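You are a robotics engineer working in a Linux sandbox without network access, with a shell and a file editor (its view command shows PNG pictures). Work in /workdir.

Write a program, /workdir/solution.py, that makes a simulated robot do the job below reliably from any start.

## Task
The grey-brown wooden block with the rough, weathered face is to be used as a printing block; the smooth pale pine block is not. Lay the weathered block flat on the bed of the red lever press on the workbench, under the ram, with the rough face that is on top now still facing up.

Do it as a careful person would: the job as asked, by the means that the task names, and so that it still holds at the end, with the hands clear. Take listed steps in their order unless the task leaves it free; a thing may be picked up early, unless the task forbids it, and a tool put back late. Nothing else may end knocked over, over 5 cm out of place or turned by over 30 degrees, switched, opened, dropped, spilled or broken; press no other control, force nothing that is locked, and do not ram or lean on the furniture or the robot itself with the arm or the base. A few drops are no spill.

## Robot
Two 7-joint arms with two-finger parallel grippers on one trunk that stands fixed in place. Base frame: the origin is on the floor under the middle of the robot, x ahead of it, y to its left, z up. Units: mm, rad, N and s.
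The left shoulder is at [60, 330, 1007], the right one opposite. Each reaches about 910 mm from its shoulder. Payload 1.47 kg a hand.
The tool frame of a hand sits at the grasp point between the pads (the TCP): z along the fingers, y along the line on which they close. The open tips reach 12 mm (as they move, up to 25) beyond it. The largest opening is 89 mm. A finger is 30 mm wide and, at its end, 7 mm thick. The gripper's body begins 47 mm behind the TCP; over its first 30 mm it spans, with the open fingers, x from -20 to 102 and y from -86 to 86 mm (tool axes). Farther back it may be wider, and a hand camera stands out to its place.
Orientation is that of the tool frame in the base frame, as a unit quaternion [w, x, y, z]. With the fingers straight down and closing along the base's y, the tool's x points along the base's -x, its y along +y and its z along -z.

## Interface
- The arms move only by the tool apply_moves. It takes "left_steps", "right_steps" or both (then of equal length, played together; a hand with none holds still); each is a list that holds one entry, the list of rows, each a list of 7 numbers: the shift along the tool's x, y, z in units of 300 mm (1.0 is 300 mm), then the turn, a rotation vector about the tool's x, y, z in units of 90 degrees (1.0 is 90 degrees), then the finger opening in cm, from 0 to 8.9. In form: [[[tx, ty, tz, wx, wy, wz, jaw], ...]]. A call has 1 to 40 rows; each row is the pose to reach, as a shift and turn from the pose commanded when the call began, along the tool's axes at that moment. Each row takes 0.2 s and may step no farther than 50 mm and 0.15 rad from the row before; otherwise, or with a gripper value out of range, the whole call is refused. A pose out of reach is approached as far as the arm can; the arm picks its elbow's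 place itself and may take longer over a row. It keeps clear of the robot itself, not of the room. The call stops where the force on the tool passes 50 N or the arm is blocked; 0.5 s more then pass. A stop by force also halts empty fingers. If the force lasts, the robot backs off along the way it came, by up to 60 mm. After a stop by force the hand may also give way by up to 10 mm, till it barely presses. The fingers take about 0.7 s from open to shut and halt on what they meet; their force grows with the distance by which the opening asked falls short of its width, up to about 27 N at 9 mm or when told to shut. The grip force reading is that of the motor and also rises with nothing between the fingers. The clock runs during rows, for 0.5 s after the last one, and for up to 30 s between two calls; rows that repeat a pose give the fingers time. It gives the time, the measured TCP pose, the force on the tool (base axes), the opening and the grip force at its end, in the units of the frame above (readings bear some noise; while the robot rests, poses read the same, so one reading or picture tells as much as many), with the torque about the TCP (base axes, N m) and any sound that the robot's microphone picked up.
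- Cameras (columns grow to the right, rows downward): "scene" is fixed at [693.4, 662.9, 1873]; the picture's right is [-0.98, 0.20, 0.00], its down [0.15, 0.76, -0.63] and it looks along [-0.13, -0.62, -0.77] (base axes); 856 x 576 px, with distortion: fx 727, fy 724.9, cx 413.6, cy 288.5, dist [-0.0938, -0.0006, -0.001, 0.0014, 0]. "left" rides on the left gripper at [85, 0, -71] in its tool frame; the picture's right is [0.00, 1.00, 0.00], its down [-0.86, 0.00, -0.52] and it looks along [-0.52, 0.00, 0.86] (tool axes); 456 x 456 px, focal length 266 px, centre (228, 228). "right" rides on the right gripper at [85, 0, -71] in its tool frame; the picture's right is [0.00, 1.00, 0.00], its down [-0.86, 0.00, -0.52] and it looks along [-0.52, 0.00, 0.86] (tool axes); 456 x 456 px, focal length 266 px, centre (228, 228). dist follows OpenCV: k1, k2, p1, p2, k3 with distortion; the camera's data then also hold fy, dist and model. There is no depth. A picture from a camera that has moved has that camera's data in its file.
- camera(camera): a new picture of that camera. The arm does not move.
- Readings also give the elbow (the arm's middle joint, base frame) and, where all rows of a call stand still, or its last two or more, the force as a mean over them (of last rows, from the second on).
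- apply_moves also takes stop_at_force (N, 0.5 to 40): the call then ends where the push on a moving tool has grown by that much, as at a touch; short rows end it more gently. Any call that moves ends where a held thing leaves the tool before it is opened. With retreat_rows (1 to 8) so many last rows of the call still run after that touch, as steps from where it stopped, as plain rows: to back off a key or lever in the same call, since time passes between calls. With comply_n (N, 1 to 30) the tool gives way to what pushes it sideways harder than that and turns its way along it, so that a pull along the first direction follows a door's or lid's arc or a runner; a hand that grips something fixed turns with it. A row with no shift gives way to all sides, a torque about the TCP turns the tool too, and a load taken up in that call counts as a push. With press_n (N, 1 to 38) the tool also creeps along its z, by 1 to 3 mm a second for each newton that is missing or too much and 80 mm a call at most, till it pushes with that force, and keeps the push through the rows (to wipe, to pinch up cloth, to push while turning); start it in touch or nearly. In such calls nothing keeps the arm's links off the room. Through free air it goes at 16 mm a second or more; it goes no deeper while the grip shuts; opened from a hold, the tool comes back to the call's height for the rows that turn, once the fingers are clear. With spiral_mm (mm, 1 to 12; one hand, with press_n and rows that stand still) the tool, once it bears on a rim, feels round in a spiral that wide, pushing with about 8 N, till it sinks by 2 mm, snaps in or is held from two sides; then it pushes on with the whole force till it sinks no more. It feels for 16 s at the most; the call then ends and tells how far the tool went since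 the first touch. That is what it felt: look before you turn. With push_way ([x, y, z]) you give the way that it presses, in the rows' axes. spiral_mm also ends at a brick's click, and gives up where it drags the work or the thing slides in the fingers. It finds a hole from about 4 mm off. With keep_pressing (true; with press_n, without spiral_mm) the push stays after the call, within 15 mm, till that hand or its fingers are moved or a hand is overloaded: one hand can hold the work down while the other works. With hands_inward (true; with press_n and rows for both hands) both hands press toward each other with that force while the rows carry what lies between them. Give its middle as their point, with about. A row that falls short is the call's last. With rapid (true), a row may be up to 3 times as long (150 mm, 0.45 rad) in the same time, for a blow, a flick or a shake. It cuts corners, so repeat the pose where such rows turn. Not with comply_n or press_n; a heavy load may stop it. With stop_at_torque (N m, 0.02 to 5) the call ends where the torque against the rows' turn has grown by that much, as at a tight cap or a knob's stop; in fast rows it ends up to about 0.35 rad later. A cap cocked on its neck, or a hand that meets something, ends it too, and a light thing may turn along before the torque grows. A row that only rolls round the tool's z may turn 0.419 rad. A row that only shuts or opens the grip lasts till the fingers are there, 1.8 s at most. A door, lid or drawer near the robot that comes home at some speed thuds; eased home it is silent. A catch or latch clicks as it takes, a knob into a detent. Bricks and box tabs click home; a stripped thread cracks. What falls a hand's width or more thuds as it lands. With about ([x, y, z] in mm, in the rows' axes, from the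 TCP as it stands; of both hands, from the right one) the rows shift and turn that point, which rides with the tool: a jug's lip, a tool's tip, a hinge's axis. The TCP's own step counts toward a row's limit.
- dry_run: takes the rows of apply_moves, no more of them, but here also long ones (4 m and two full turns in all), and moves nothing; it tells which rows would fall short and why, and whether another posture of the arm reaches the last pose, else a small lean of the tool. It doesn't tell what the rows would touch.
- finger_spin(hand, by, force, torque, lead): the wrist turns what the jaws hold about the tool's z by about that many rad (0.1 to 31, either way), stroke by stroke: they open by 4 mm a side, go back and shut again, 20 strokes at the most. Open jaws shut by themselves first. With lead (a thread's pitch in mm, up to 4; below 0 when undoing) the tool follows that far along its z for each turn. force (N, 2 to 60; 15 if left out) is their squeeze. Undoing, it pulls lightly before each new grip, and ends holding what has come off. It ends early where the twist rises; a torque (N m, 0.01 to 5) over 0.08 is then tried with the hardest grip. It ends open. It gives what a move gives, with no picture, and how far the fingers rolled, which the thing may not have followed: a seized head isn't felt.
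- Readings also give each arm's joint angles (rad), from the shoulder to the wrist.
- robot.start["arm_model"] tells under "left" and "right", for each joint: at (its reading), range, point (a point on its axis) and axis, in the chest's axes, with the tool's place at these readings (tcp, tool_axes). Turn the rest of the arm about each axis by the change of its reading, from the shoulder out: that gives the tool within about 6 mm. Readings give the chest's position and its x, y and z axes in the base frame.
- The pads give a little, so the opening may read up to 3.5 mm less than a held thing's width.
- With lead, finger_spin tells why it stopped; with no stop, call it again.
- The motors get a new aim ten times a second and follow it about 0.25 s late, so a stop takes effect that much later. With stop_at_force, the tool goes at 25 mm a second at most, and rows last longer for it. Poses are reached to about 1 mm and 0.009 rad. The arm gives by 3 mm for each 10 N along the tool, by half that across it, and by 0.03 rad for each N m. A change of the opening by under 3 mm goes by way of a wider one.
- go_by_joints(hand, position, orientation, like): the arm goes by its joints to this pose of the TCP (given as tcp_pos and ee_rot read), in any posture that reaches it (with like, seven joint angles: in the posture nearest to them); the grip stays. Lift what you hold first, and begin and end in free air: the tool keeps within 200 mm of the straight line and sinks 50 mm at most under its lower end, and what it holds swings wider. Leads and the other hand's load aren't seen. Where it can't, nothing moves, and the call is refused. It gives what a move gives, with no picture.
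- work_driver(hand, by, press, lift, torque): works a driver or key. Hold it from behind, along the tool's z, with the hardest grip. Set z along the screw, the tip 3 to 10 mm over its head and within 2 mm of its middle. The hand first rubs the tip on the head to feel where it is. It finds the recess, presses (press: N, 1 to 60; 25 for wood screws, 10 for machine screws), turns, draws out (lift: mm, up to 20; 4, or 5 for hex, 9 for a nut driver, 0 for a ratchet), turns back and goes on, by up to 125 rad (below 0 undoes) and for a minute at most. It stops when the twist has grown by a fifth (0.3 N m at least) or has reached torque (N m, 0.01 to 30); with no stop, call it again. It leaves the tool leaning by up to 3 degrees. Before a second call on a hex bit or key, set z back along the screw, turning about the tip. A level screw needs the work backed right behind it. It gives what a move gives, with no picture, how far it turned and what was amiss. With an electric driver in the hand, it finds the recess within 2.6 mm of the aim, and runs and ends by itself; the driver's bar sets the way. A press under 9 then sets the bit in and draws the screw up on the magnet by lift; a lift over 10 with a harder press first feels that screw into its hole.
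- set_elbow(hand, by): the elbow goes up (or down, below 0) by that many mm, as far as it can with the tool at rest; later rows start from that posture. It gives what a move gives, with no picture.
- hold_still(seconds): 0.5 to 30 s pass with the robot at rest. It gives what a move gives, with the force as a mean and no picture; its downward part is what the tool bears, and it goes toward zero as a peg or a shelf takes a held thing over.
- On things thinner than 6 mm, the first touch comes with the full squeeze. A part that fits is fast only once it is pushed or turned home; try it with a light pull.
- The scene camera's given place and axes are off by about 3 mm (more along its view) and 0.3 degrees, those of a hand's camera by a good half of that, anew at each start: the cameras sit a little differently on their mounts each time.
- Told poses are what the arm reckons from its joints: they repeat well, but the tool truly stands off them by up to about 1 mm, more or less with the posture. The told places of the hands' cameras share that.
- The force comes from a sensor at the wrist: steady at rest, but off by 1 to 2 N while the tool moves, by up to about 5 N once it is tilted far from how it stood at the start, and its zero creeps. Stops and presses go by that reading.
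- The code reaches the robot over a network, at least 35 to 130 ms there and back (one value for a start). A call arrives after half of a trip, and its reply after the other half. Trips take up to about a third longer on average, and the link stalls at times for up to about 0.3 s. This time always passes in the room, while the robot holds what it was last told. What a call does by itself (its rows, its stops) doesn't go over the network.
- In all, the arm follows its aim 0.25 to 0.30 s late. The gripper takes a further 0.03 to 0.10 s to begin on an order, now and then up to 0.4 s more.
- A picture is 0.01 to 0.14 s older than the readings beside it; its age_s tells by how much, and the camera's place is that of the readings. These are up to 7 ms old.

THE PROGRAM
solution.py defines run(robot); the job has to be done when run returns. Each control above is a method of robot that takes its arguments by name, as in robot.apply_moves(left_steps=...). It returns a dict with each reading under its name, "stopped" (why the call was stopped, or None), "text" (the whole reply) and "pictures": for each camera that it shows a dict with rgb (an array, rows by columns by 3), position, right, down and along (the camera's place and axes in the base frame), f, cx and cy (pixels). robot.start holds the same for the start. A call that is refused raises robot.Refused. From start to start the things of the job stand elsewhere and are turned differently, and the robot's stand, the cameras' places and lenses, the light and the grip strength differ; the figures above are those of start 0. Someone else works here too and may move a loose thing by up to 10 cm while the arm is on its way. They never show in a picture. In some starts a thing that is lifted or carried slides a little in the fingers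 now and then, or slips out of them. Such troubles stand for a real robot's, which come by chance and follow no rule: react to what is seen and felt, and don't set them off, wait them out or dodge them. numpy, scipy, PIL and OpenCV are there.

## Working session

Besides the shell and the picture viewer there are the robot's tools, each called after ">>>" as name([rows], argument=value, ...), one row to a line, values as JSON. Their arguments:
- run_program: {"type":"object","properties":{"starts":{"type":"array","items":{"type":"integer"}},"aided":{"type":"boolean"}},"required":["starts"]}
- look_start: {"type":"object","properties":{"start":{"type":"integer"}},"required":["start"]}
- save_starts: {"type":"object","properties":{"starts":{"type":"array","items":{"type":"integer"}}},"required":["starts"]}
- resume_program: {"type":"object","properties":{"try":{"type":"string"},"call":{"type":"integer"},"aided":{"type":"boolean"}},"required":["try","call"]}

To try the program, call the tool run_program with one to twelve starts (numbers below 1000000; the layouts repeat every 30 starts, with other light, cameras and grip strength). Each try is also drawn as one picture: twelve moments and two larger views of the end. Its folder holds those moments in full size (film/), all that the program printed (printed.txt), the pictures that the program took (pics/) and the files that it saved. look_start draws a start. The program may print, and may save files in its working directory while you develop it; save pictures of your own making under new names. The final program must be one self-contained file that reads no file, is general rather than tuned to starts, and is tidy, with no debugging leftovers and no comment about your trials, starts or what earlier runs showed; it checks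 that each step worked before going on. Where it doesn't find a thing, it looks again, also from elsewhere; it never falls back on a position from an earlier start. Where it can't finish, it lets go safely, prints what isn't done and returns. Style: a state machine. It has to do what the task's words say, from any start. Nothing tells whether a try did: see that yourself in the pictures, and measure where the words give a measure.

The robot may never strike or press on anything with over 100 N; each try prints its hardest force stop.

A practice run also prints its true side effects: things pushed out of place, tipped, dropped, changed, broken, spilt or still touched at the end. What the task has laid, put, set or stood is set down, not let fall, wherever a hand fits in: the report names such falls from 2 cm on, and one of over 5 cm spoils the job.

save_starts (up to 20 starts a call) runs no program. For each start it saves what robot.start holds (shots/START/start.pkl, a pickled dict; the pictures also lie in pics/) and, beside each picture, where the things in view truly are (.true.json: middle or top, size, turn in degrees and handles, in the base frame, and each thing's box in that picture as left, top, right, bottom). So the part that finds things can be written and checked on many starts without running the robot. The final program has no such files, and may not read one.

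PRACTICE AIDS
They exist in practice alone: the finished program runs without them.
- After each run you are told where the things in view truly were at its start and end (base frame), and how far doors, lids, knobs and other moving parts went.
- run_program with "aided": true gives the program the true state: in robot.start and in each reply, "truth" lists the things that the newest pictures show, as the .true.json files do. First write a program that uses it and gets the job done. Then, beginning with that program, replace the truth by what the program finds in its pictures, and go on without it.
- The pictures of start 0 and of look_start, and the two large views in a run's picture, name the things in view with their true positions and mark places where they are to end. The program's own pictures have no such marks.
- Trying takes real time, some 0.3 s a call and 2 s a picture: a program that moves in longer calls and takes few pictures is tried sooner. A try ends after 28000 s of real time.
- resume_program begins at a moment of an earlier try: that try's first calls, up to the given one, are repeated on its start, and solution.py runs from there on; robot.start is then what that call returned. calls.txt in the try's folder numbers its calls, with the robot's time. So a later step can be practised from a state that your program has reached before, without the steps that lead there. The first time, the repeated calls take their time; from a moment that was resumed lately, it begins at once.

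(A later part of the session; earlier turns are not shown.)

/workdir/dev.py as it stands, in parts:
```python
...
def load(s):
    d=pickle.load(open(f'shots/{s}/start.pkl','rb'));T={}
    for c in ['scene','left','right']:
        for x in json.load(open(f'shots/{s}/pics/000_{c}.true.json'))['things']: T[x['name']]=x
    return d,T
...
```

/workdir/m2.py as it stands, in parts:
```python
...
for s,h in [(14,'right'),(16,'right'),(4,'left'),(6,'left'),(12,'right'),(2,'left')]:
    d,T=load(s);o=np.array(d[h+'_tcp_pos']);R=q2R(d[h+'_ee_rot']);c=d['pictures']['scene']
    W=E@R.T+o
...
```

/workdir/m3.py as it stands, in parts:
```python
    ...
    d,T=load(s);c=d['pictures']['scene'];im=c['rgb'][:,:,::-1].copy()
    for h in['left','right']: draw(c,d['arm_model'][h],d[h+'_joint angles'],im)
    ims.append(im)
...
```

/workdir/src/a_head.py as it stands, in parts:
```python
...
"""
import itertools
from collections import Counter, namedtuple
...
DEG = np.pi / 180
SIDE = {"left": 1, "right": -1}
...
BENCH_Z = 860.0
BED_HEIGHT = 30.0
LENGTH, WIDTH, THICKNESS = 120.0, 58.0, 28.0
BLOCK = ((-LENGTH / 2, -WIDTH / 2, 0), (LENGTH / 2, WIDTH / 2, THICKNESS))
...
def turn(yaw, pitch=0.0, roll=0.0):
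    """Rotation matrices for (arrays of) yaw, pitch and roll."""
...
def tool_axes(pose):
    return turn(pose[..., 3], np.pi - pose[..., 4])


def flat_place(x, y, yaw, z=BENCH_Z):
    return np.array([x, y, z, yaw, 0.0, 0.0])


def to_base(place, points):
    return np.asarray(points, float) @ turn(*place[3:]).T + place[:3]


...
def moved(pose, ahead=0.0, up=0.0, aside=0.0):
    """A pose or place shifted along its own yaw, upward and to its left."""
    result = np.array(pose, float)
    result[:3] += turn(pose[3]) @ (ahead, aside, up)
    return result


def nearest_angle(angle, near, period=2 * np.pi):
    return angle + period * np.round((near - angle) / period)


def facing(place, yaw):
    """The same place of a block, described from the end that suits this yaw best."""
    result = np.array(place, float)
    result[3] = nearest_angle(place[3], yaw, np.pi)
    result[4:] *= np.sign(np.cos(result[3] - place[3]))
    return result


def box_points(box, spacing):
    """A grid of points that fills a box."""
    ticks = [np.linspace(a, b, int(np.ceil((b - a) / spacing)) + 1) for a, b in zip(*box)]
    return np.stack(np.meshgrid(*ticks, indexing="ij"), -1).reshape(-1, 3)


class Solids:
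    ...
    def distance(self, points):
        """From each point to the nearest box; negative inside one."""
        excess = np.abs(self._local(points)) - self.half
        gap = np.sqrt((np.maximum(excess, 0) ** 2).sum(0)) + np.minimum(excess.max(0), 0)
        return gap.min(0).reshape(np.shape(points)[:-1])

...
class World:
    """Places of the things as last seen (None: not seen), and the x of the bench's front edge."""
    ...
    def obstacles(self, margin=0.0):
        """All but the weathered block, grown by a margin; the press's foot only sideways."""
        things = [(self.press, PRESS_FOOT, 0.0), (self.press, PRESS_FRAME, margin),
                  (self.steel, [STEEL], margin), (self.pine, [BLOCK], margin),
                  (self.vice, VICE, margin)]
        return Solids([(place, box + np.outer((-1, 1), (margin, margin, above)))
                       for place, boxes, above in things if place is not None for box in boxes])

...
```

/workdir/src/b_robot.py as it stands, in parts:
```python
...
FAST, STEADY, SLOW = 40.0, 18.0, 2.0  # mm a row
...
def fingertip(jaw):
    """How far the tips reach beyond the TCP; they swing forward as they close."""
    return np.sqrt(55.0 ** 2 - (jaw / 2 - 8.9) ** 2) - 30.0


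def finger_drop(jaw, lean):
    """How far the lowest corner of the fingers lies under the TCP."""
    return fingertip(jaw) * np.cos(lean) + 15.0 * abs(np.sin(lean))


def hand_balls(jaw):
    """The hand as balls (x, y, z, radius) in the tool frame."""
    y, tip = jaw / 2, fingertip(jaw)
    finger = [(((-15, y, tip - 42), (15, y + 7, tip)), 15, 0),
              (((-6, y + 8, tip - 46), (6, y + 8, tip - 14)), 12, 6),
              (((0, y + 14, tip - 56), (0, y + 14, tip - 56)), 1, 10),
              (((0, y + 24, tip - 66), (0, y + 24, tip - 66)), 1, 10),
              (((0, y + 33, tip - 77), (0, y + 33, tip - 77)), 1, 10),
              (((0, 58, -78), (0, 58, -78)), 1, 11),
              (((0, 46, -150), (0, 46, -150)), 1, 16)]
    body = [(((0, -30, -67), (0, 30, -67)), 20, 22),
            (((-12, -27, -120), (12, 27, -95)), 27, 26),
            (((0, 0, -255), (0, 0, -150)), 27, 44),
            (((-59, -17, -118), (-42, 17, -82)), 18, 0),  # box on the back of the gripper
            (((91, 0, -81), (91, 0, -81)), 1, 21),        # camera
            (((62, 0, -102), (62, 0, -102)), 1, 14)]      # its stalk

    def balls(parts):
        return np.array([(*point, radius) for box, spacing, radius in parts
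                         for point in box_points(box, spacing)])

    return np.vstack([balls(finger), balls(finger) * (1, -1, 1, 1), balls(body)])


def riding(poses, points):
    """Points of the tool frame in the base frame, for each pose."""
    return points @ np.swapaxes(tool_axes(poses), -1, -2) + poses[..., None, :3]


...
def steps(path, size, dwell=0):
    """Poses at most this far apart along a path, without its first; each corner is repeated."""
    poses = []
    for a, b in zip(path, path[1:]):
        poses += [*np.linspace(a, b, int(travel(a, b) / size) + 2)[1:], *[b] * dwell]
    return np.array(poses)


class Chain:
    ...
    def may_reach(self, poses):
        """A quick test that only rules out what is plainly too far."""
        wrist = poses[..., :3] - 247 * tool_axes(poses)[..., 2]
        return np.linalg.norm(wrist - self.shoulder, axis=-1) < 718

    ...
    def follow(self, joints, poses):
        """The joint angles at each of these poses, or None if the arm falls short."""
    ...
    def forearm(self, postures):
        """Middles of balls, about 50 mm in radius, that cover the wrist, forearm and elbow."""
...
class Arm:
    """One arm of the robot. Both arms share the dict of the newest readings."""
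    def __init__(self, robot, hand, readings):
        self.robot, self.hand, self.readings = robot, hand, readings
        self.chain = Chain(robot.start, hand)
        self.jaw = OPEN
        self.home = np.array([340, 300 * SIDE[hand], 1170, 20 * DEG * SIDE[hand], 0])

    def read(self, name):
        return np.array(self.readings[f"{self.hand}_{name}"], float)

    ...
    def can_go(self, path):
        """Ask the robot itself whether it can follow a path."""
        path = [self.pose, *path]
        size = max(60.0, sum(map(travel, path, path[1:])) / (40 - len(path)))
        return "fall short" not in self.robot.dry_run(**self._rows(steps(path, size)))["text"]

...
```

>>> run_program(starts=[4,34,64,94,124,154], aided=true)

```text
start 4: the program ran to its end; ended at 24 s after 20 calls; force stops 0; side effects: none; picture: runs/005_start4/film.png
truly, at the start (base frame, mm): weathered block middle [630.0, 21.0, 874.0], turned -180.0 degrees; arbor press bed top [720.0, 150.0, 890.0], turned -90.0 degrees; steel block middle [620.0, -139.0, 890.0], turned 98.0 degrees; arbor press ram middle [720.0, 150.0, 1073.0], slid to -0.0 (shut 0.0, open 65.0); arbor press lever middle [719.0, 108.0, 1230.0], turned to -0.0 degrees (shut 0.0, open 80.0); vice jaw middle [533.0, -400.0, 937.0], slid to 0.0 (shut 0.0, open 33.0); pine offcut middle [650.0, 361.0, 874.0], turned -180.0 degrees; vice handle middle [441.0, -400.0, 859.0], turned to 0.0 degrees (shut 0.0, open 1980.0)
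truly, at the end (base frame, mm): weathered block middle [628.0, 20.0, 874.0], turned 180.0 degrees; arbor press bed top [720.0, 150.0, 890.0], turned -90.0 degrees; arbor press ram middle [720.0, 150.0, 1073.0], slid to -0.0 (shut 0.0, open 65.0); arbor press lever middle [719.0, 108.0, 1230.0], turned to -0.0 degrees (shut 0.0, open 80.0); pine offcut middle [650.0, 361.0, 874.0], turned -180.0 degrees; steel block middle [620.0, -139.0, 890.0], turned 98.0 degrees; bearing drawer middle [725.0, 130.0, 706.0], slid to 0.0 (shut 0.0, open 336.0)
truly, parts that move: arbor press ram slides from 0 (shut) to 65 (open) mm: -0 at the start, -0 to -0 on the way, -0 at the end; arbor press lever turns from 0 (shut) to 80 (open) degrees: -0 at the start, -0 to -0 on the way, -0 at the end; vice jaw slides from 0 (shut) to 33 (open) mm: 0 at the start, 0 to 0 on the way, 0 at the end; vice handle turns from 0 (shut) to 1980 (open) degrees: 0 at the start, 0 to 0 on the way, 0 at the end; bearing drawer slides from 0 (shut) to 336 (open) mm: 0 at the start, 0 to 0 on the way, 0 at the end; plumbing drawer slides from 0 (shut) to 336 (open) mm: 0 at the start, 0 to 0 on the way, 0 at the end
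   block [630.0, 21.0, 874.0] -180.0 0
   block [630.0, 21.0, 874.0] -180.0 0
shut 8.8  [596.0, 21.0, 890.0] rel [34.0, -1.0, -16.0] -180.0 0 58.0 28.0 2.5
lift 10.0  [596.0, 21.0, 930.0] rel [32.0, -1.0, -56.0] 180.0 0 42.0 0.1 0.7
entry 10.9 ): the held thing left the tool; [595.0, 23.0, 931.0] rel [33.0, -3.0, -57.0] 180.0 0 42.0 0.0 0.2
in 15.2  [680.0, 148.0, 939.0] rel [-52.0, -128.0, -65.0] 180.0 0 42.0 0.0 0.3
level 17.3  [684.0, 150.0, 928.0] rel [-56.0, -130.0, -54.0] 180.0 0 42.0 0.0 0.7
set 19.3  [684.0, 150.0, 919.0] rel [-56.0, -130.0, -45.0] 180.0 0 42.0 1.2 5.5
   block [628.0, 20.0, 874.0] 180.0 0

start 34: the program ran to its end; ended at 23 s after 20 calls; force stops 0; side effects: none; picture: runs/005_start34/film.png
truly, at the start (base frame, mm): weathered block middle [630.0, 21.0, 874.0], turned -180.0 degrees; arbor press bed top [720.0, 150.0, 890.0], turned -90.0 degrees; steel block middle [620.0, -139.0, 890.0], turned 98.0 degrees; arbor press ram middle [720.0, 150.0, 1073.0], slid to -0.0 (shut 0.0, open 65.0); arbor press lever middle [719.0, 108.0, 1230.0], turned to -0.0 degrees (shut 0.0, open 80.0); vice jaw middle [533.0, -400.0, 937.0], slid to 0.0 (shut 0.0, open 33.0); vice handle middle [441.0, -400.0, 859.0], turned to 0.0 degrees (shut 0.0, open 1980.0); pine offcut middle [650.0, 361.0, 874.0], turned 180.0 degrees
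truly, at the end (base frame, mm): weathered block middle [587.0, -11.0, 874.0], turned -168.0 degrees; arbor press bed top [720.0, 150.0, 890.0], turned -90.0 degrees; arbor press ram middle [720.0, 150.0, 1073.0], slid to -0.0 (shut 0.0, open 65.0); arbor press lever middle [719.0, 108.0, 1230.0], turned to -0.0 degrees (shut 0.0, open 80.0); pine offcut middle [650.0, 361.0, 874.0], turned 180.0 degrees; steel block middle [620.0, -139.0, 890.0], turned 98.0 degrees; bearing drawer middle [725.0, 130.0, 706.0], slid to 0.0 (shut 0.0, open 336.0)
truly, parts that move: arbor press ram slides from 0 (shut) to 65 (open) mm: -0 at the start, -0 to -0 on the way, -0 at the end; arbor press lever turns from 0 (shut) to 80 (open) degrees: -0 at the start, -0 to -0 on the way, -0 at the end; vice jaw slides from 0 (shut) to 33 (open) mm: 0 at the start, 0 to 0 on the way, 0 at the end; vice handle turns from 0 (shut) to 1980 (open) degrees: 0 at the start, 0 to 0 on the way, 0 at the end; bearing drawer slides from 0 (shut) to 336 (open) mm: 0 at the start, 0 to 0 on the way, 0 at the end; plumbing drawer slides from 0 (shut) to 336 (open) mm: 0 at the start, 0 to 0 on the way, 0 at the end
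   block [630.0, 21.0, 874.0] -180.0 0
   block [630.0, 21.0, 874.0] -180.0 0
shut 8.3  [598.0, 21.0, 916.0] rel [-10.0, -32.0, -42.0] -168.0 0 42.4 1.1 6.9
lift 9.3  [596.0, 21.0, 927.0] rel [-9.0, -32.0, -53.0] -168.0 0 42.0 0.2 0.3
entry 11.5  [548.0, 149.0, 930.0] rel [39.0, -160.0, -56.0] -168.0 0 42.0 0.0 -0.2
in 14.9  [678.0, 151.0, 939.0] rel [-91.0, -162.0, -65.0] -168.0 0 42.0 0.0 0.1
level 17.0  [684.0, 150.0, 927.0] rel [-97.0, -160.0, -53.0] -168.0 0 42.0 0.0 0.1
set 19.1  [684.0, 150.0, 918.0] rel [-97.0, -161.0, -44.0] -168.0 0 42.0 0.1 3.0
   block [587.0, -11.0, 874.0] -168.0 0

start 64: the program ran to its end; ended at 24 s after 20 calls; force stops 0; side effects: none; picture: runs/005_start64/film.png
truly, at the start (base frame, mm): weathered block middle [630.0, 21.0, 874.0], turned -180.0 degrees; arbor press bed top [720.0, 150.0, 890.0], turned -90.0 degrees; steel block middle [620.0, -139.0, 890.0], turned 98.0 degrees; arbor press ram middle [720.0, 150.0, 1073.0], slid to -0.0 (shut 0.0, open 65.0); pine offcut middle [650.0, 361.0, 874.0], turned -180.0 degrees; vice jaw middle [533.0, -400.0, 937.0], slid to 0.0 (shut 0.0, open 33.0); arbor press lever middle [719.0, 108.0, 1230.0], turned to -0.0 degrees (shut 0.0, open 80.0); vice handle middle [441.0, -400.0, 859.0], turned to 0.0 degrees (shut 0.0, open 1980.0)
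truly, at the end (base frame, mm): weathered block middle [581.0, 150.0, 880.0], turned 161.0 degrees; arbor press bed top [720.0, 150.0, 890.0], turned -90.0 degrees; arbor press ram middle [720.0, 150.0, 1073.0], slid to -0.0 (shut 0.0, open 65.0); pine offcut middle [650.0, 361.0, 874.0], turned -180.0 degrees; arbor press lever middle [719.0, 108.0, 1230.0], turned to -0.0 degrees (shut 0.0, open 80.0); steel block middle [620.0, -139.0, 890.0], turned 98.0 degrees; bearing drawer middle [725.0, 130.0, 706.0], slid to 0.0 (shut 0.0, open 336.0)
truly, parts that move: arbor press ram slides from 0 (shut) to 65 (open) mm: -0 at the start, -0 to -0 on the way, -0 at the end; vice jaw slides from 0 (shut) to 33 (open) mm: 0 at the start, 0 to 0 on the way, 0 at the end; arbor press lever turns from 0 (shut) to 80 (open) degrees: -0 at the start, -0 to -0 on the way, -0 at the end; vice handle turns from 0 (shut) to 1980 (open) degrees: 0 at the start, 0 to 0 on the way, 0 at the end; bearing drawer slides from 0 (shut) to 336 (open) mm: 0 at the start, 0 to 0 on the way, 0 at the end; plumbing drawer slides from 0 (shut) to 336 (open) mm: 0 at the start, 0 to 0 on the way, 0 at the end
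   block [630.0, 21.0, 874.0] -180.0 0
   block [630.0, 21.0, 874.0] -180.0 0
shut 8.5  [596.0, 21.0, 889.0] rel [34.0, 0.0, -15.0] -180.0 0 58.1 27.5 -1.1
lift 9.8  [596.0, 21.0, 932.0] rel [34.0, 0.0, -16.0] -180.0 0 58.1 28.2 -2.3
entry 12.0  [550.0, 149.0, 931.0] rel [38.0, -9.0, -50.0] 177.0 6 42.1 0.0 -1.8
in 13.1 ): the held thing left the tool; [549.0, 150.0, 931.0] rel [39.0, -10.0, -50.0] 177.0 6 42.1 0.1 -1.2
level 16.8  [683.0, 150.0, 926.0] rel [-75.0, -14.0, -44.0] -180.0 8 42.1 0.1 -1.2
set 18.9  [685.0, 151.0, 919.0] rel [-77.0, -15.0, -37.0] -180.0 8 42.4 0.9 2.8
   block [581.0, 150.0, 880.0] 161.0 6

start 94: the program ran to its end; ended at 24 s after 20 calls; force stops 0; side effects: none; picture: runs/005_start94/film.png
truly, at the start (base frame, mm): weathered block middle [630.0, 21.0, 874.0], turned -180.0 degrees; arbor press bed top [720.0, 150.0, 890.0], turned -90.0 degrees; steel block middle [620.0, -139.0, 890.0], turned 98.0 degrees; vice jaw middle [533.0, -400.0, 937.0], slid to 0.0 (shut 0.0, open 33.0); arbor press ram middle [720.0, 150.0, 1073.0], slid to -0.0 (shut 0.0, open 65.0); arbor press lever middle [719.0, 108.0, 1230.0], turned to -0.0 degrees (shut 0.0, open 80.0); vice handle middle [441.0, -400.0, 859.0], turned to 0.0 degrees (shut 0.0, open 1980.0); pine offcut middle [650.0, 361.0, 874.0], turned 180.0 degrees
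truly, at the end (base frame, mm): weathered block middle [682.0, -10.0, 874.0], turned 178.0 degrees; arbor press bed top [720.0, 150.0, 890.0], turned -90.0 degrees; arbor press ram middle [720.0, 150.0, 1073.0], slid to -0.0 (shut 0.0, open 65.0); arbor press lever middle [719.0, 108.0, 1230.0], turned to -0.0 degrees (shut 0.0, open 80.0); pine offcut middle [650.0, 361.0, 874.0], turned 180.0 degrees; steel block middle [620.0, -139.0, 890.0], turned 98.0 degrees; bearing drawer middle [725.0, 130.0, 706.0], slid to 0.0 (shut 0.0, open 336.0)
truly, parts that move: vice jaw slides from 0 (shut) to 33 (open) mm: 0 at the start, 0 to 0 on the way, 0 at the end; arbor press ram slides from 0 (shut) to 65 (open) mm: -0 at the start, -0 to -0 on the way, -0 at the end; arbor press lever turns from 0 (shut) to 80 (open) degrees: -0 at the start, -0 to -0 on the way, -0 at the end; vice handle turns from 0 (shut) to 1980 (open) degrees: 0 at the start, 0 to 0 on the way, 0 at the end; bearing drawer slides from 0 (shut) to 336 (open) mm: 0 at the start, 0 to 0 on the way, 0 at the end; plumbing drawer slides from 0 (shut) to 336 (open) mm: 0 at the start, 0 to 0 on the way, 0 at the end
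   block [630.0, 21.0, 874.0] -180.0 0
   block [630.0, 21.0, 874.0] -180.0 0
shut 8.4  [596.0, 20.0, 889.0] rel [86.0, -30.0, -15.0] 178.0 0 41.9 0.0 -1.2
lift 9.6  [596.0, 21.0, 931.0] rel [86.0, -31.0, -57.0] 178.0 0 41.9 0.1 -1.0
entry 11.8  [548.0, 150.0, 932.0] rel [134.0, -160.0, -58.0] 178.0 0 41.9 0.0 -0.9
in 15.2  [679.0, 149.0, 939.0] rel [3.0, -159.0, -65.0] 178.0 0 41.9 0.1 -1.6
level 17.3  [684.0, 151.0, 927.0] rel [-2.0, -161.0, -53.0] 178.0 0 41.9 0.1 -1.1
set 19.3  [684.0, 150.0, 918.0] rel [-2.0, -160.0, -44.0] 178.0 0 41.9 0.2 2.5
   block [682.0, -10.0, 874.0] 178.0 0

start 124: the program ran to its end; ended at 26 s after 20 calls; force stops 0; side effects: none; picture: runs/005_start124/film.png
truly, at the start (base frame, mm): weathered block middle [630.0, 21.0, 874.0], turned -180.0 degrees; arbor press bed top [720.0, 150.0, 890.0], turned -90.0 degrees; steel block middle [620.0, -139.0, 890.0], turned 98.0 degrees; arbor press ram middle [720.0, 150.0, 1073.0], slid to -0.0 (shut 0.0, open 65.0); vice jaw middle [533.0, -400.0, 937.0], slid to 0.0 (shut 0.0, open 33.0); arbor press lever middle [719.0, 108.0, 1230.0], turned to -0.0 degrees (shut 0.0, open 80.0); vice handle middle [441.0, -400.0, 859.0], turned to 0.0 degrees (shut 0.0, open 1980.0); pine offcut middle [650.0, 361.0, 874.0], turned -180.0 degrees
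truly, at the end (base frame, mm): weathered block middle [718.0, -27.0, 874.0], turned 173.0 degrees; arbor press bed top [720.0, 150.0, 890.0], turned -90.0 degrees; arbor press ram middle [720.0, 150.0, 1073.0], slid to -0.0 (shut 0.0, open 65.0); arbor press lever middle [719.0, 108.0, 1230.0], turned to -0.0 degrees (shut 0.0, open 80.0); pine offcut middle [650.0, 361.0, 874.0], turned -180.0 degrees; steel block middle [620.0, -139.0, 890.0], turned 98.0 degrees; bearing drawer middle [725.0, 130.0, 706.0], slid to 0.0 (shut 0.0, open 336.0)
truly, parts that move: arbor press ram slides from 0 (shut) to 65 (open) mm: -0 at the start, -0 to -0 on the way, -0 at the end; vice jaw slides from 0 (shut) to 33 (open) mm: 0 at the start, 0 to 0 on the way, 0 at the end; arbor press lever turns from 0 (shut) to 80 (open) degrees: -0 at the start, -0 to -0 on the way, -0 at the end; vice handle turns from 0 (shut) to 1980 (open) degrees: 0 at the start, 0 to 0 on the way, 0 at the end; bearing drawer slides from 0 (shut) to 336 (open) mm: 0 at the start, 0 to 0 on the way, 0 at the end; plumbing drawer slides from 0 (shut) to 336 (open) mm: 0 at the start, 0 to 0 on the way, 0 at the end
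   block [630.0, 21.0, 874.0] -180.0 0
   block [630.0, 21.0, 874.0] -180.0 0
shut 9.0  [596.0, 21.0, 889.0] rel [122.0, -48.0, -15.0] 173.0 0 42.2 0.0 0.2
lift 10.3  [596.0, 22.0, 931.0] rel [122.0, -49.0, -57.0] 173.0 0 42.2 0.1 0.1
entry 12.6  [548.0, 149.0, 932.0] rel [170.0, -176.0, -58.0] 173.0 0 42.2 0.1 -0.1
in 16.1  [679.0, 150.0, 940.0] rel [39.0, -178.0, -66.0] 173.0 0 42.2 0.0 0.3
level 18.3  [684.0, 151.0, 928.0] rel [34.0, -178.0, -54.0] 173.0 0 42.2 0.1 0.9
set 20.4  [684.0, 150.0, 918.0] rel [34.0, -177.0, -44.0] 173.0 0 42.2 0.0 5.4
   block [718.0, -27.0, 874.0] 173.0 0

start 154: the program ran to its end; ended at 26 s after 20 calls; force stops 0; side effects: none; picture: runs/005_start154/film.png
truly, at the start (base frame, mm): weathered block middle [630.0, 21.0, 874.0], turned -180.0 degrees; arbor press bed top [720.0, 150.0, 890.0], turned -90.0 degrees; steel block middle [620.0, -139.0, 890.0], turned 98.0 degrees; arbor press lever middle [719.0, 108.0, 1230.0], turned to -0.0 degrees (shut 0.0, open 80.0); arbor press ram middle [720.0, 150.0, 1073.0], slid to -0.0 (shut 0.0, open 65.0); vice jaw middle [533.0, -400.0, 937.0], slid to 0.0 (shut 0.0, open 33.0); pine offcut middle [650.0, 361.0, 874.0], turned -180.0 degrees
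truly, at the end (base frame, mm): weathered block middle [718.0, 149.0, 904.0], turned 180.0 degrees; arbor press bed top [720.0, 150.0, 890.0], turned -90.0 degrees; arbor press ram middle [720.0, 150.0, 1073.0], slid to -0.0 (shut 0.0, open 65.0); arbor press lever middle [719.0, 108.0, 1230.0], turned to -0.0 degrees (shut 0.0, open 80.0); pine offcut middle [650.0, 361.0, 874.0], turned -180.0 degrees; steel block middle [620.0, -139.0, 890.0], turned 98.0 degrees; bearing drawer middle [725.0, 130.0, 706.0], slid to 0.0 (shut 0.0, open 336.0)
truly, parts that move: arbor press lever turns from 0 (shut) to 80 (open) degrees: -0 at the start, -0 to -0 on the way, -0 at the end; arbor press ram slides from 0 (shut) to 65 (open) mm: -0 at the start, -0 to -0 on the way, -0 at the end; vice jaw slides from 0 (shut) to 33 (open) mm: 0 at the start, 0 to 0 on the way, 0 at the end; bearing drawer slides from 0 (shut) to 336 (open) mm: 0 at the start, 0 to 0 on the way, 0 at the end; plumbing drawer slides from 0 (shut) to 336 (open) mm: 0 at the start, 0 to 0 on the way, 0 at the end
   block [630.0, 21.0, 874.0] -180.0 0
   block [630.0, 21.0, 874.0] -180.0 0
shut 9.3  [597.0, 21.0, 889.0] rel [33.0, 0.0, -15.0] -180.0 0 58.1 28.1 0.3
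lift 10.5  [596.0, 20.0, 931.0] rel [33.0, -0.0, -16.0] -180.0 1 58.1 27.6 -0.6
entry 12.8  [550.0, 150.0, 932.0] rel [33.0, -0.0, -15.0] 180.0 0 58.1 27.9 -0.9
in 16.3  [678.0, 151.0, 940.0] rel [36.0, -0.0, -10.0] -180.0 10 58.1 27.9 -1.1
level 18.4  [684.0, 149.0, 927.0] rel [34.0, -1.0, -15.0] 179.0 0 58.1 28.0 -0.8
set 20.4  [685.0, 150.0, 919.0] rel [33.0, -1.0, -15.0] 180.0 0 58.1 27.3 5.0
   block [718.0, 149.0, 904.0] 180.0 0
```

```bash
cd /workdir; cat > src/d_plan.py <<'E'
# ---------------------------------------------------------------------------------------------
# Planning
# ---------------------------------------------------------------------------------------------
ROOMY, TIGHT = 12.0, 6.0   # margins kept round other things
HIGH, LOW = 110.0, 50.0    # heights over the grip at which a descent begins and pauses
CARRY_Z = BENCH_Z + BED_HEIGHT + 12
EDGE_GAP = 55.0            # the block's middle stays this far behind the edge of the bench
NOSE_UP = 10 * DEG         # lets the block pass over the bed even if it sags in the fingers
DRAW_JAW = 14.0
BLOCK_POINTS = box_points(BLOCK, 15)


class Grip(namedtuple("Grip", "along up lean")):
    """Where the TCP is in the block's frame, and how the tool leans while the block is level."""

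    @classmethod
    def deep(cls, along, lean_degrees):
        """A grip across the block that reaches almost down to its underside."""
        return cls(along, 3.0 + finger_drop(WIDTH - 2, lean_degrees * DEG), lean_degrees * DEG)

    def pose(self, place):
        return np.r_[to_base(place, (self.along, 0, self.up)), place[3], self.lean - place[4]]

    def place(self, pose):
        angles = (pose[3], self.lean - pose[4], 0.0)
        return np.r_[pose[:3] - turn(*angles) @ (self.along, 0, self.up), angles]


LAYING_GRIPS = [Grip.deep(-34, 35), Grip.deep(-44, 30)]
SHIFTING_GRIPS = [Grip.deep(*pair) for pair in sorted(
    itertools.product((0, -20, 20, -38, 38), (0, 12, -12, 24, -24, 35, -35, -48)),
    key=lambda pair: abs(pair[0]) + 0.7 * abs(pair[1]))]


class Kind(Enum):
    LAY = auto()    # carry the block under the ram
    SHIFT = auto()  # carry it to a spot where a laying grip fits
    DRAW = auto()   # slide it with the fingertips to where it can be gripped


@dataclass
class Job:
    kind: Kind
    arm: Arm
    jaw: float
    approach: list            # poses up to the pause just over the block
    contact: np.ndarray       # the pose in which the fingers take the block
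    route: list               # the block's places from where it lies to just over its goal
    grip: Grip = None


def entering(goal):
    """The block's places from in front of the press to just over the bed."""
    raised = np.array([0, 0, 0, 0, -NOSE_UP, 0])
    return [moved(goal, -135, 26) + raised, moved(goal, -16, 26) + raised, moved(goal, 0, 7)]


def unrolled(place):
    """The place that the block takes when the closing fingers square it about its long axis."""
    middle = to_base(place, (0, 0, THICKNESS / 2))
    return np.r_[middle - turn(*place[3:5]) @ (0, 0, THICKNESS / 2), place[3:5], 0.0]


def lifted(place):
    return moved(place, up=max(CARRY_Z - place[2], 7.0))


class Planner:
    """Finds jobs whose every move is in reach and keeps a margin from all other things."""

    def __init__(self, world, arms, margin):
        self.world, self.arms, self.margin = world, arms, margin
        self.obstacles = world.obstacles(margin)
        self.snug = world.obstacles(min(margin, 4.0))
        self.bare = world.obstacles()
        self.jaw = WIDTH + (20 if margin >= ROOMY else 11)

    # -- checks --
    @staticmethod
    def _berth(poses, most):
        """A wider berth that grows with the distance from both ends of a path."""
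        way = np.r_[0, np.cumsum(np.linalg.norm(np.diff(poses[:, :3], axis=0), axis=1))]
        return np.clip(0.25 * (np.minimum(way, way[-1] - way) - 40), 0, most)[:, None]

    @staticmethod
    def hand_clear(poses, jaw, solids, berth=0.0):
        balls = hand_balls(jaw)
        points = riding(poses, balls[:, :3])
        return bool(((solids.distance(points) > balls[:, 3] + berth)
                     & (points[..., 2] - balls[:, 3] > BENCH_Z - 1)).all())

    def trace(self, arm, joints, path, jaw, solids=None, berth=20.0):
        """The joint angles at the end of a path, or None if it is blocked or out of reach."""
        solids = solids or self.obstacles
        if joints is None or not arm.chain.may_reach(np.array(path[1:])).all():
            return None
        poses = steps(path, 16)
        if not self.hand_clear(poses, jaw, solids, self._berth(poses, berth)):
            return None
        postures = arm.chain.follow(joints, steps(path, 45))
        if postures is None:
            return None
        balls = arm.chain.forearm(postures)
        clear = (self.bare.distance(balls) > 62 + self.margin) & (balls[..., 2] > BENCH_Z + 90)
        return postures[-1] if clear.all() else None

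    def block_clear(self, route, berth=18.0):
        """Whether the block stays over the bench and comes no nearer to things than it must."""
        places = np.vstack([route[0], steps(route, 16)])
        points = BLOCK_POINTS @ np.swapaxes(turn(*places[:, 3:].T), 1, 2) + places[:, None, :3]
        gap = self.bare.distance(points)
        least = np.minimum(min(gap[0].min() - 1.5, 4.0) + self._berth(places, 99), berth)
        front = min(self.world.edge + EDGE_GAP, places[0, 0] - 1)
        return bool((gap > least).all() and places[:, 0].min() > front)

    def room_at(self, place):
        return self.bare.distance(to_base(place, BLOCK_POINTS)).min()

    # -- the empty hand --
    def transit(self, arm, joints, start, end, jaw):
        """A path through the air, without its start, and the joint angles at its end."""
        back, top = self.world.edge - 70, BENCH_Z + 260
        over_start, over_end = (np.r_[p[:2], max(p[2], top), p[3:]] for p in (start, end))
        near_start, near_end = (np.r_[min(p[0], back), p[1:4], 0] for p in (over_start, over_end))
        for vias in ([], [over_start, over_end], [near_start, near_end]):
            reached = self.trace(arm, joints, [start, *vias, end], jaw, berth=30)
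            if reached is not None:
                return [*vias, end], reached
        return None, None

    def rises(self, pose, jaw, solids):
        """Free ways up from a pose, straight or slanting toward the robot, as (low, high)."""
        back = -turn(self.world.press[3])[:2, 0]
        for slant in (0.0, 0.6, 1.3):
            low, high = (pose + np.r_[slant * h * back, h, 0, 0] for h in (LOW, HIGH))
            poses = steps([pose, high], 10)
            if self.hand_clear(poses, jaw, solids) and self.hand_clear(
                    poses[poses[:, 2] >= low[2]], jaw, self.obstacles):
                yield low, high

    def approach(self, arm, contact, jaw, from_home=False):
        """The path to the pause over a contact pose, and the joint angles at the contact."""
        if arm.chain.may_reach(contact) and self.hand_clear(contact, jaw, self.obstacles):
            start, joints = (arm.home, arm.home_joints) if from_home else (arm.pose, arm.joints)
            for low, high in itertools.islice(self.rises(contact, jaw, self.obstacles), 1):
                path, joints = self.transit(arm, joints, start, high, jaw)
                joints = self.trace(arm, joints, [high, contact], jaw, berth=0)
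                if joints is not None:
                    return [*path, low], joints
        return None, None

    def way_home(self, arm):
        pose = arm.pose
        tops = [pose] if pose[2] > BENCH_Z + 200 else [
            high for _, high in self.rises(pose, arm.jaw, self.snug)]
        for top in tops:
            joints = self.trace(arm, arm.joints, [pose, top], arm.jaw, self.snug, berth=0)
            path, _ = self.transit(arm, joints, top, arm.home, arm.jaw)
            if path:
                return [top, *path]
        return None

    def picks(self, place, grips, from_home=False):
        """Ways to grip the block at a place, as (job without a route yet, joint angles)."""
        options = []
        for (rank, grip), arm, end in itertools.product(enumerate(grips), self.arms, (0, np.pi)):
            easiest = arm.chain.heading(place) + SIDE[arm.hand] * 30 * DEG
            yaw = nearest_angle(place[3] + end, easiest + SIDE[arm.hand] * 125 * DEG)
            stretch = np.linalg.norm(place[:3] - arm.chain.shoulder)
            cost = rank / 4 + abs(yaw - easiest) + stretch / 200
            options.append((cost, arm, grip, unrolled(facing(place, yaw))))
        for _, arm, grip, held in sorted(options, key=lambda option: option[0]):
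            contact = grip.pose(held)
            path, joints = self.approach(arm, contact, self.jaw, from_home)
            if path:
                yield Job(Kind.SHIFT, arm, self.jaw, path, contact, [held], grip), joints

    # -- the hand with the block --
    def carry(self, job, joints, ending, detours=True):
        """A low route, round other things, from the job's first place through the ending."""
        first, last = lifted(job.route[0]), ending[0]
        ways = [[]]
        if detours:
            middle, lane = (first + last) / 2, self.world.edge + EDGE_GAP + 5
            spots = [first[:2], last[:2], (last[0], first[1]), (lane, middle[1])]
            spots += [middle[:2] + reach * turn(angle)[:2, 0] for reach in (45, 90)
                      for angle in np.arange(8) * np.pi / 4]
            ways += [[flat_place(*spot, yaw, first[2])]
                     for spot in spots for yaw in (first[3], last[3])]
        for way in ways:
            route = [job.route[0], first, *way, *ending]
            if self.block_clear(route):
                reached = self.trace(job.arm, joints, list(map(job.grip.pose, route)), WIDTH,
                                     berth=8)
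                if reached is not None:
                    return route, reached
        return None, None

    def fits_press(self, job, joints, places):
        poses = list(map(job.grip.pose, places))
        return self.trace(job.arm, joints, poses, WIDTH, self.snug, berth=0) is not None

    def laying(self, job, joints, detours=True):
        """The job with a route that ends under the ram, or None."""
        start, goal = job.route[0], self.world.goal()
        way_in = entering(goal)
        if not job.arm.chain.may_reach(job.grip.pose(goal)):
            return None
        if abs(start[2] - goal[2]) < 4 and abs(start[4]) < 4 * DEG:
            route = [start, lifted(start), way_in[-1]]
            if self.block_clear(route, berth=3) and self.fits_press(job, joints, [*route, goal]):
                return replace(job, kind=Kind.LAY, route=route)
        before = moved(goal, -135, CARRY_Z - goal[2])
        direct = list(map(job.grip.pose, (start, before, goal)))
        if job.arm.chain.follow(joints, steps(direct, 45)) is None:
            return None
        route, joints = self.carry(job, joints, [before], detours)
        if route and self.fits_press(job, joints, [before, *way_in, goal]):
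            return replace(job, kind=Kind.LAY, route=route + way_in)
        return None

    @functools.cached_property
    def spots(self):
        """Free places on the bench, each with a lazy test of whether the block can be laid
        from there."""
        def test(place):
            return functools.cache(lambda: any(
                self.laying(*pick, detours=False)
                for pick in self.picks(place, LAYING_GRIPS[:1], from_home=True)))

        press, wide = self.world.press, self.world.obstacles(self.margin + 6)
        places = [flat_place(self.world.edge + depth, press[1] + aside, press[3] + yaw * DEG)
                  for depth in (80, 120, 160, 200) for aside in range(-385, 246, 35)
                  for yaw in (0, -25, 25)]
        return [(place, test(place)) for place in places if self.room_at(place) > 20
                and self.hand_clear(LAYING_GRIPS[0].pose(place), self.jaw, wide)]

    def shifting(self, job, joints, detours):
        """The job with a route to a spot from where the block can be laid, or None."""
        start, options = job.route[0], []
        for (place, is_good), other_end in itertools.product(self.spots, (False, True)):
            goal = facing(place, start[3])
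            goal[3] += other_end * np.pi * np.sign(start[3] - goal[3])
            if job.arm.chain.may_reach(job.grip.pose(goal)):
                cost = (np.linalg.norm(goal[:2] - start[:2]) + 60 * abs(goal[3] - start[3])
                        + np.linalg.norm(goal[:2] - entering(self.world.goal())[0][:2])
                        + 100 * abs(place[3] - self.world.press[3]))
                options.append((cost, goal, is_good))
        options.sort(key=lambda option: option[0])
        usable = (goal for _, goal, is_good in options[:60]
                  if self.hand_clear(job.grip.pose(goal), job.jaw, self.obstacles) and is_good())
        for goal in itertools.islice(usable, 3 if detours else 12):
            route, _ = self.carry(job, joints, [lifted(goal), moved(goal, up=20)], detours)
            if route:
                return replace(job, kind=Kind.SHIFT, route=route)
        return None

    # -- whole jobs --
    def layings(self):
        jobs = (self.laying(*pick) for pick in self.picks(self.world.block, LAYING_GRIPS))
        return filter(None, jobs)

    def shiftings(self):
        first, again = itertools.tee(self.picks(self.world.block, SHIFTING_GRIPS))
        return filter(None, itertools.chain(
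            (self.shifting(*pick, detours=False) for pick in itertools.islice(first, 12)),
            (self.shifting(*pick, detours=True) for pick in itertools.islice(again, 4))))

    def drawings(self):
        block = self.world.block
        shifts = [np.r_[-way * turn(angle * DEG)[:2, 0], 0, 0, 0, 0]
                  for way in (40, 70, 100, 140, 180, 220)
                  for angle in (0, -20, 20, -40, 40, -60, 60, -80, 80, -100, 100, -135, 135, 180)]
        for shift in shifts:
            goal = flat_place(*(block + shift)[:2], block[3])
            short = flat_place(*(block + 0.85 * shift)[:2], block[3])
            if (self.room_at(goal) > 15 and self.block_clear([block, block + shift], berth=8)
                    and any(self.picks(short, SHIFTING_GRIPS[:20], from_home=True))):
                yield from self.drawing(shift)

    def drawing(self, shift):
        """Jobs that slide the block by a shift, with the fingertips on its top."""
        block = self.world.block
        arms = sorted(self.arms, key=lambda arm: np.linalg.norm(block[:3] - arm.chain.shoulder))
        for nearer, lean, arm, veer in itertools.product(
                (0, 16), (15, 35, 45, -60), arms, (12, 35, -12)):
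            heading = arm.chain.heading(block)
            spot = to_base(block, (0, 0, THICKNESS)) - nearer * turn(heading)[:, 0]
            yaw = heading + SIDE[arm.hand] * (veer * DEG + (np.pi if lean < 0 else 0))
            contact = np.r_[spot, yaw, lean * DEG]
            contact[:3] -= tool_axes(contact) @ (15 * np.sign(lean), 0, fingertip(DRAW_JAW))
            path, joints = self.approach(arm, contact, DRAW_JAW)
            if self.trace(arm, joints, [contact, contact + shift[:5]], DRAW_JAW,
                          berth=0) is not None:
                yield Job(Kind.DRAW, arm, DRAW_JAW, path, contact, [block, block + shift])


def choose_job(world, arms):
    """The most direct job that both the model and the robot's own dry run allow, or None."""
    roomy, tight = Planner(world, arms, ROOMY), Planner(world, arms, TIGHT)
    for search in (roomy.layings, tight.layings, roomy.shiftings, tight.shiftings,
                   roomy.drawings, tight.drawings):
        for job in itertools.islice(search(), 5):
            onward = list(map(job.grip.pose, job.route[1:])) if job.grip else []
            if job.arm.can_go([*job.approach, job.contact, *onward]):
                return job
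    return None


E
sed -i 's/^import itertools/import functools\nimport itertools/' src/a_head.py
sed -i 's/^def hand_balls/@functools.cache\ndef hand_balls/' src/b_robot.py
python3 - <<'E'
s=open('/workdir/src/b_robot.py').read()
s=s.replace("20 * DEG * SIDE[hand], 0])\n","20 * DEG * SIDE[hand], 0])\n        postures = self.chain.follow(self.joints, steps([self.pose, self.home], FAST))\n        self.home_joints = self.joints if postures is None else postures[-1]\n")
open('/workdir/src/b_robot.py','w').write(s)
E
cat > offplan.py <<'E'
import sys,time,pickle,glob,os
os.environ['OMP_NUM_THREADS']=os.environ['OPENBLAS_NUM_THREADS']='1'
import numpy as np
exec(''.join(open('src/'+f).read() for f in ['a_head.py','b_robot.py','d_plan.py']))
class Fake:
    start=pickle.load(open('shots/0/start.pkl','rb'))
    def dry_run(s,**k): return {'text':''}
def arms_home():
    rd=dict(Fake.start);A=[Arm(Fake(),h,rd) for h in SIDE]
    for a in A:
        rd[a.hand+'_tcp_pos']=a.home[:3];rd[a.hand+'_joint angles']=a.home_joints
        rd[a.hand+'_ee_rot']=np.roll(Rotation.from_matrix(tool_axes(a.home)).as_quat(),1)
    return A
def mk(X,Y,b,st,pi):
    return World(flat_place(X,Y,0),b,flat_place(st[0],st[1],98*DEG),flat_place(pi[0],pi[1],0),flat_place(X-100,Y-550,0),X-200)
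L={0:(770,50,(739,-180,70),(827,-270),(857,230)),1:(720,50,(584,-96,56),(652,-270),(682,230)),2:(720,100,(560,79,60),(570,-220),(600,280)),3:(820,200,(760,-167,-141),(861,-120),(891,380)),4:(720,150,(630,21,180),(620,-139),(650,361)),5:(720,50,(617,-265,-90),(688,-270),(718,230)),6:(720,100,(570,-161,97),(658,-220),(688,280)),7:(770,50,(819,-173,-66),(712,-270),(742,230)),8:(720,100,(750,-178,139),(620,-268),(650,232)),9:(820,100,(674,-63,-112),(720,-283),(750,217)),10:(720,150,(755,-29,-19),(677,-170),(707,330)),11:(820,100,(661,-79,66),(850,-220),(880,280)),12:(720,100,(601,-27,12),(565,-220),(595,280)),13:(720,100,(761,-124,-132),(620,-175),(650,325)),14:(720,100,(691,-62,-22),(750,-220),(780,280)),15:(770,100,(623,-184,-140),(740,-220),(770,280)),16:(720,150,(639,-17,-74),(620,-205),(650,295)),17:(720,150,(613,-88,-41),(760,-170),(790,330)),18:(770,100,(663,-40,110),(810,-220),(840,280)),19:(770,50,(742,-273,38),(622,-270),(652,230))}
def layout(s):
    X,Y,b,st,pi=L[s];return mk(X,Y,flat_place(b[0],b[1],b[2]*DEG),st,pi)
def solve(w):
    A=arms_home();out=[];ok=False
    for i in range(5):
        t=time.time();j=choose_job(w,A);t=time.time()-t
        if j is None: out.append(f'NONE {t:.1f}s');break
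        e=j.route[-1]
        out.append(f"{j.kind.name} {j.arm.hand[0]} j{j.jaw:.0f} a{j.grip.along if j.grip else 0} y{j.contact[3]/DEG:.0f} l{j.contact[4]/DEG:.0f} n{len(j.approach)},{len(j.route)}"+(f" >{e[0]:.0f},{e[1]:.0f},{e[3]/DEG:.0f}" if j.kind!=Kind.LAY else '')+f" {t:.1f}s")
        if j.kind==Kind.LAY: ok=True;break
        w=replace(w,block=flat_place(e[0],e[1],e[3]))
    return ok,out
if __name__=='__main__':
    if len(sys.argv)==1:
        for s in L: print(s,*solve(layout(s)))
    else:
        rng=np.random.default_rng(int(sys.argv[1]));C=Counter()
        while sum(C.values())<int(sys.argv[2]):
            s=int(rng.integers(20));w=layout(s);a=rng.uniform(0,7);r=rng.uniform(0,110)
            w.block=np.round(w.block+[r*np.cos(a),r*np.sin(a),0,rng.uniform(-1.6,1.6),0,0],2)
            if w.obstacles().distance(to_base(w.block,box_points(BLOCK,5))).min()<3 or w.block[0]<w.edge+35: continue
            t=time.time();ok,out=solve(w);t=time.time()-t;C[tuple(o.split()[0] for o in out)]+=1
            if not ok or len(out)>3 or t>15: print(s,w.block[:2],round(w.block[3]/DEG),out,flush=True)
        print(C)
E
python3 offplan.py
```

```text
0 True ['SHIFT r j78 a20 y-110 l-24 n2,4 >650,-90,-180 0.2s', 'LAY r j78 a-34 y0 l35 n2,6 0.0s']
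1 True ['SHIFT l j78 a0 y56 l0 n2,4 >600,-90,0 0.1s', 'LAY r j78 a-34 y0 l35 n2,6 0.0s']
2 True ['LAY l j78 a-34 y60 l35 n2,6 0.0s']
3 True ['SHIFT r j78 a0 y-141 l-12 n2,4 >700,25,-180 0.2s', 'LAY l j78 a-34 y0 l35 n2,6 0.0s']
4 True ['LAY l j78 a-34 y0 l35 n2,7 0.0s']
5 True ['DRAW r j14 a0 y-5 l15 n2,2 >577,-265,-90 0.1s', 'LAY r j78 a-44 y-90 l30 n2,6 0.0s']
6 True ['LAY r j78 a-34 y-83 l35 n2,7 0.0s']
7 False ['NONE 0.8s']
8 True ['LAY r j78 a-34 y-41 l35 n2,7 0.0s']
9 True ['SHIFT r j78 a0 y-112 l0 n2,4 >700,-75,-180 0.2s', 'LAY l j78 a-34 y0 l35 n2,6 0.0s']
10 True ['LAY r j78 a-34 y-19 l35 n2,7 0.0s']
11 True ['SHIFT r j78 a0 y-114 l0 n2,4 >700,-75,-180 0.2s', 'LAY l j78 a-34 y0 l35 n2,6 0.0s']
12 True ['LAY r j78 a-34 y12 l35 n2,6 0.0s']
13 True ['SHIFT r j78 a20 y-132 l-12 n2,5 >600,-40,-180 0.2s', 'LAY r j78 a-34 y0 l35 n2,6 0.0s']
14 True ['LAY r j78 a-34 y-22 l35 n2,7 0.0s']
15 True ['SHIFT r j78 a0 y-140 l0 n2,4 >650,-40,-180 0.1s', 'LAY r j78 a-34 y0 l35 n2,6 0.0s']
16 True ['SHIFT r j78 a0 y-74 l0 n2,4 >600,10,0 0.2s', 'LAY l j78 a-34 y0 l35 n2,6 0.0s']
17 True ['LAY r j78 a-34 y-41 l35 n2,6 0.0s']
18 True ['SHIFT r j78 a0 y-70 l0 n2,4 >650,-40,0 0.2s', 'LAY r j78 a-34 y0 l35 n2,6 0.0s']
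19 True ['SHIFT r j78 a0 y-142 l-12 n2,4 >650,-90,0 0.3s', 'LAY r j78 a-34 y0 l35 n2,6 0.0s']
```

```bash
cd /workdir; python3 - <<'E'
s=open('src/d_plan.py').read()
s=s.replace("""                  for way in (40, 70, 100, 140, 180, 220)
                  for angle in (0, -20, 20, -40, 40, -60, 60, -80, 80, -100, 100, -135, 135, 180)]""","""                  for way in range(40, 260, 20) for angle in sorted(range(-170, 190, 10), key=abs)]""")
s=s.replace("short = flat_place(*(block + 0.85 * shift)[:2], block[3])","short = goal - 10 * shift / np.linalg.norm(shift)")
open('src/d_plan.py','w').write(s)
E
python3 offplan.py | sed -n 8p; (python3 offplan.py 1 300 > /tmp/o1 & python3 offplan.py 2 300 > /tmp/o2; wait; cat /tmp/o1 /tmp/o2)
```

```text
7 True ['DRAW r j14 a0 y-23 l35 n2,2 >744,-146,-66 0.8s', 'SHIFT r j78 a0 y-66 l24 n2,4 >650,-90,0 0.1s', 'LAY r j78 a-34 y0 l35 n2,6 0.0s']
10 [ 761.11 -115.36] -76 ['DRAW r j14 a0 y5 l15 n2,2 >761,-295,-76 3.6s', 'DRAW r j14 a0 y-32 l15 n2,2 >754,-335,-76 3.1s', 'DRAW r j14 a0 y-35 l15 n2,2 >761,-295,-76 2.1s', 'DRAW r j14 a0 y-32 l15 n2,2 >754,-335,-76 3.1s', 'DRAW r j14 a0 y-35 l15 n2,2 >761,-295,-76 2.1s']
7 [ 912.17 -216.12] -76 ['NONE 6.6s']
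7 [ 832.15 -231.51] -73 ['NONE 4.9s']
6 [ 578.72 -255.79] 163 ['NONE 2.1s']
Counter({('LAY',): 146, ('SHIFT', 'LAY'): 130, ('DRAW', 'SHIFT', 'LAY'): 18, ('NONE',): 3, ('DRAW', 'LAY'): 2, ('DRAW', 'DRAW', 'DRAW', 'DRAW', 'DRAW'): 1})
7 [ 810.47 -145.76] -80 ['NONE 3.3s']
13 [ 808.81 -170.92] -68 ['DRAW r j14 a0 y24 l35 n4,2 >775,-265,-68 4.6s', 'DRAW r j14 a0 y-7 l15 n2,2 >735,-265,-68 0.7s', 'DRAW r j14 a0 y-7 l15 n2,2 >704,-239,-68 0.7s', 'DRAW r j14 a0 y-4 l15 n2,2 >697,-200,-68 0.6s', 'DRAW r j14 a0 y-0 l15 n2,2 >704,-239,-68 0.7s']
Counter({('LAY',): 144, ('SHIFT', 'LAY'): 121, ('DRAW', 'SHIFT', 'LAY'): 27, ('DRAW', 'LAY'): 6, ('NONE',): 1, ('DRAW', 'DRAW', 'DRAW', 'DRAW', 'DRAW'): 1})
```

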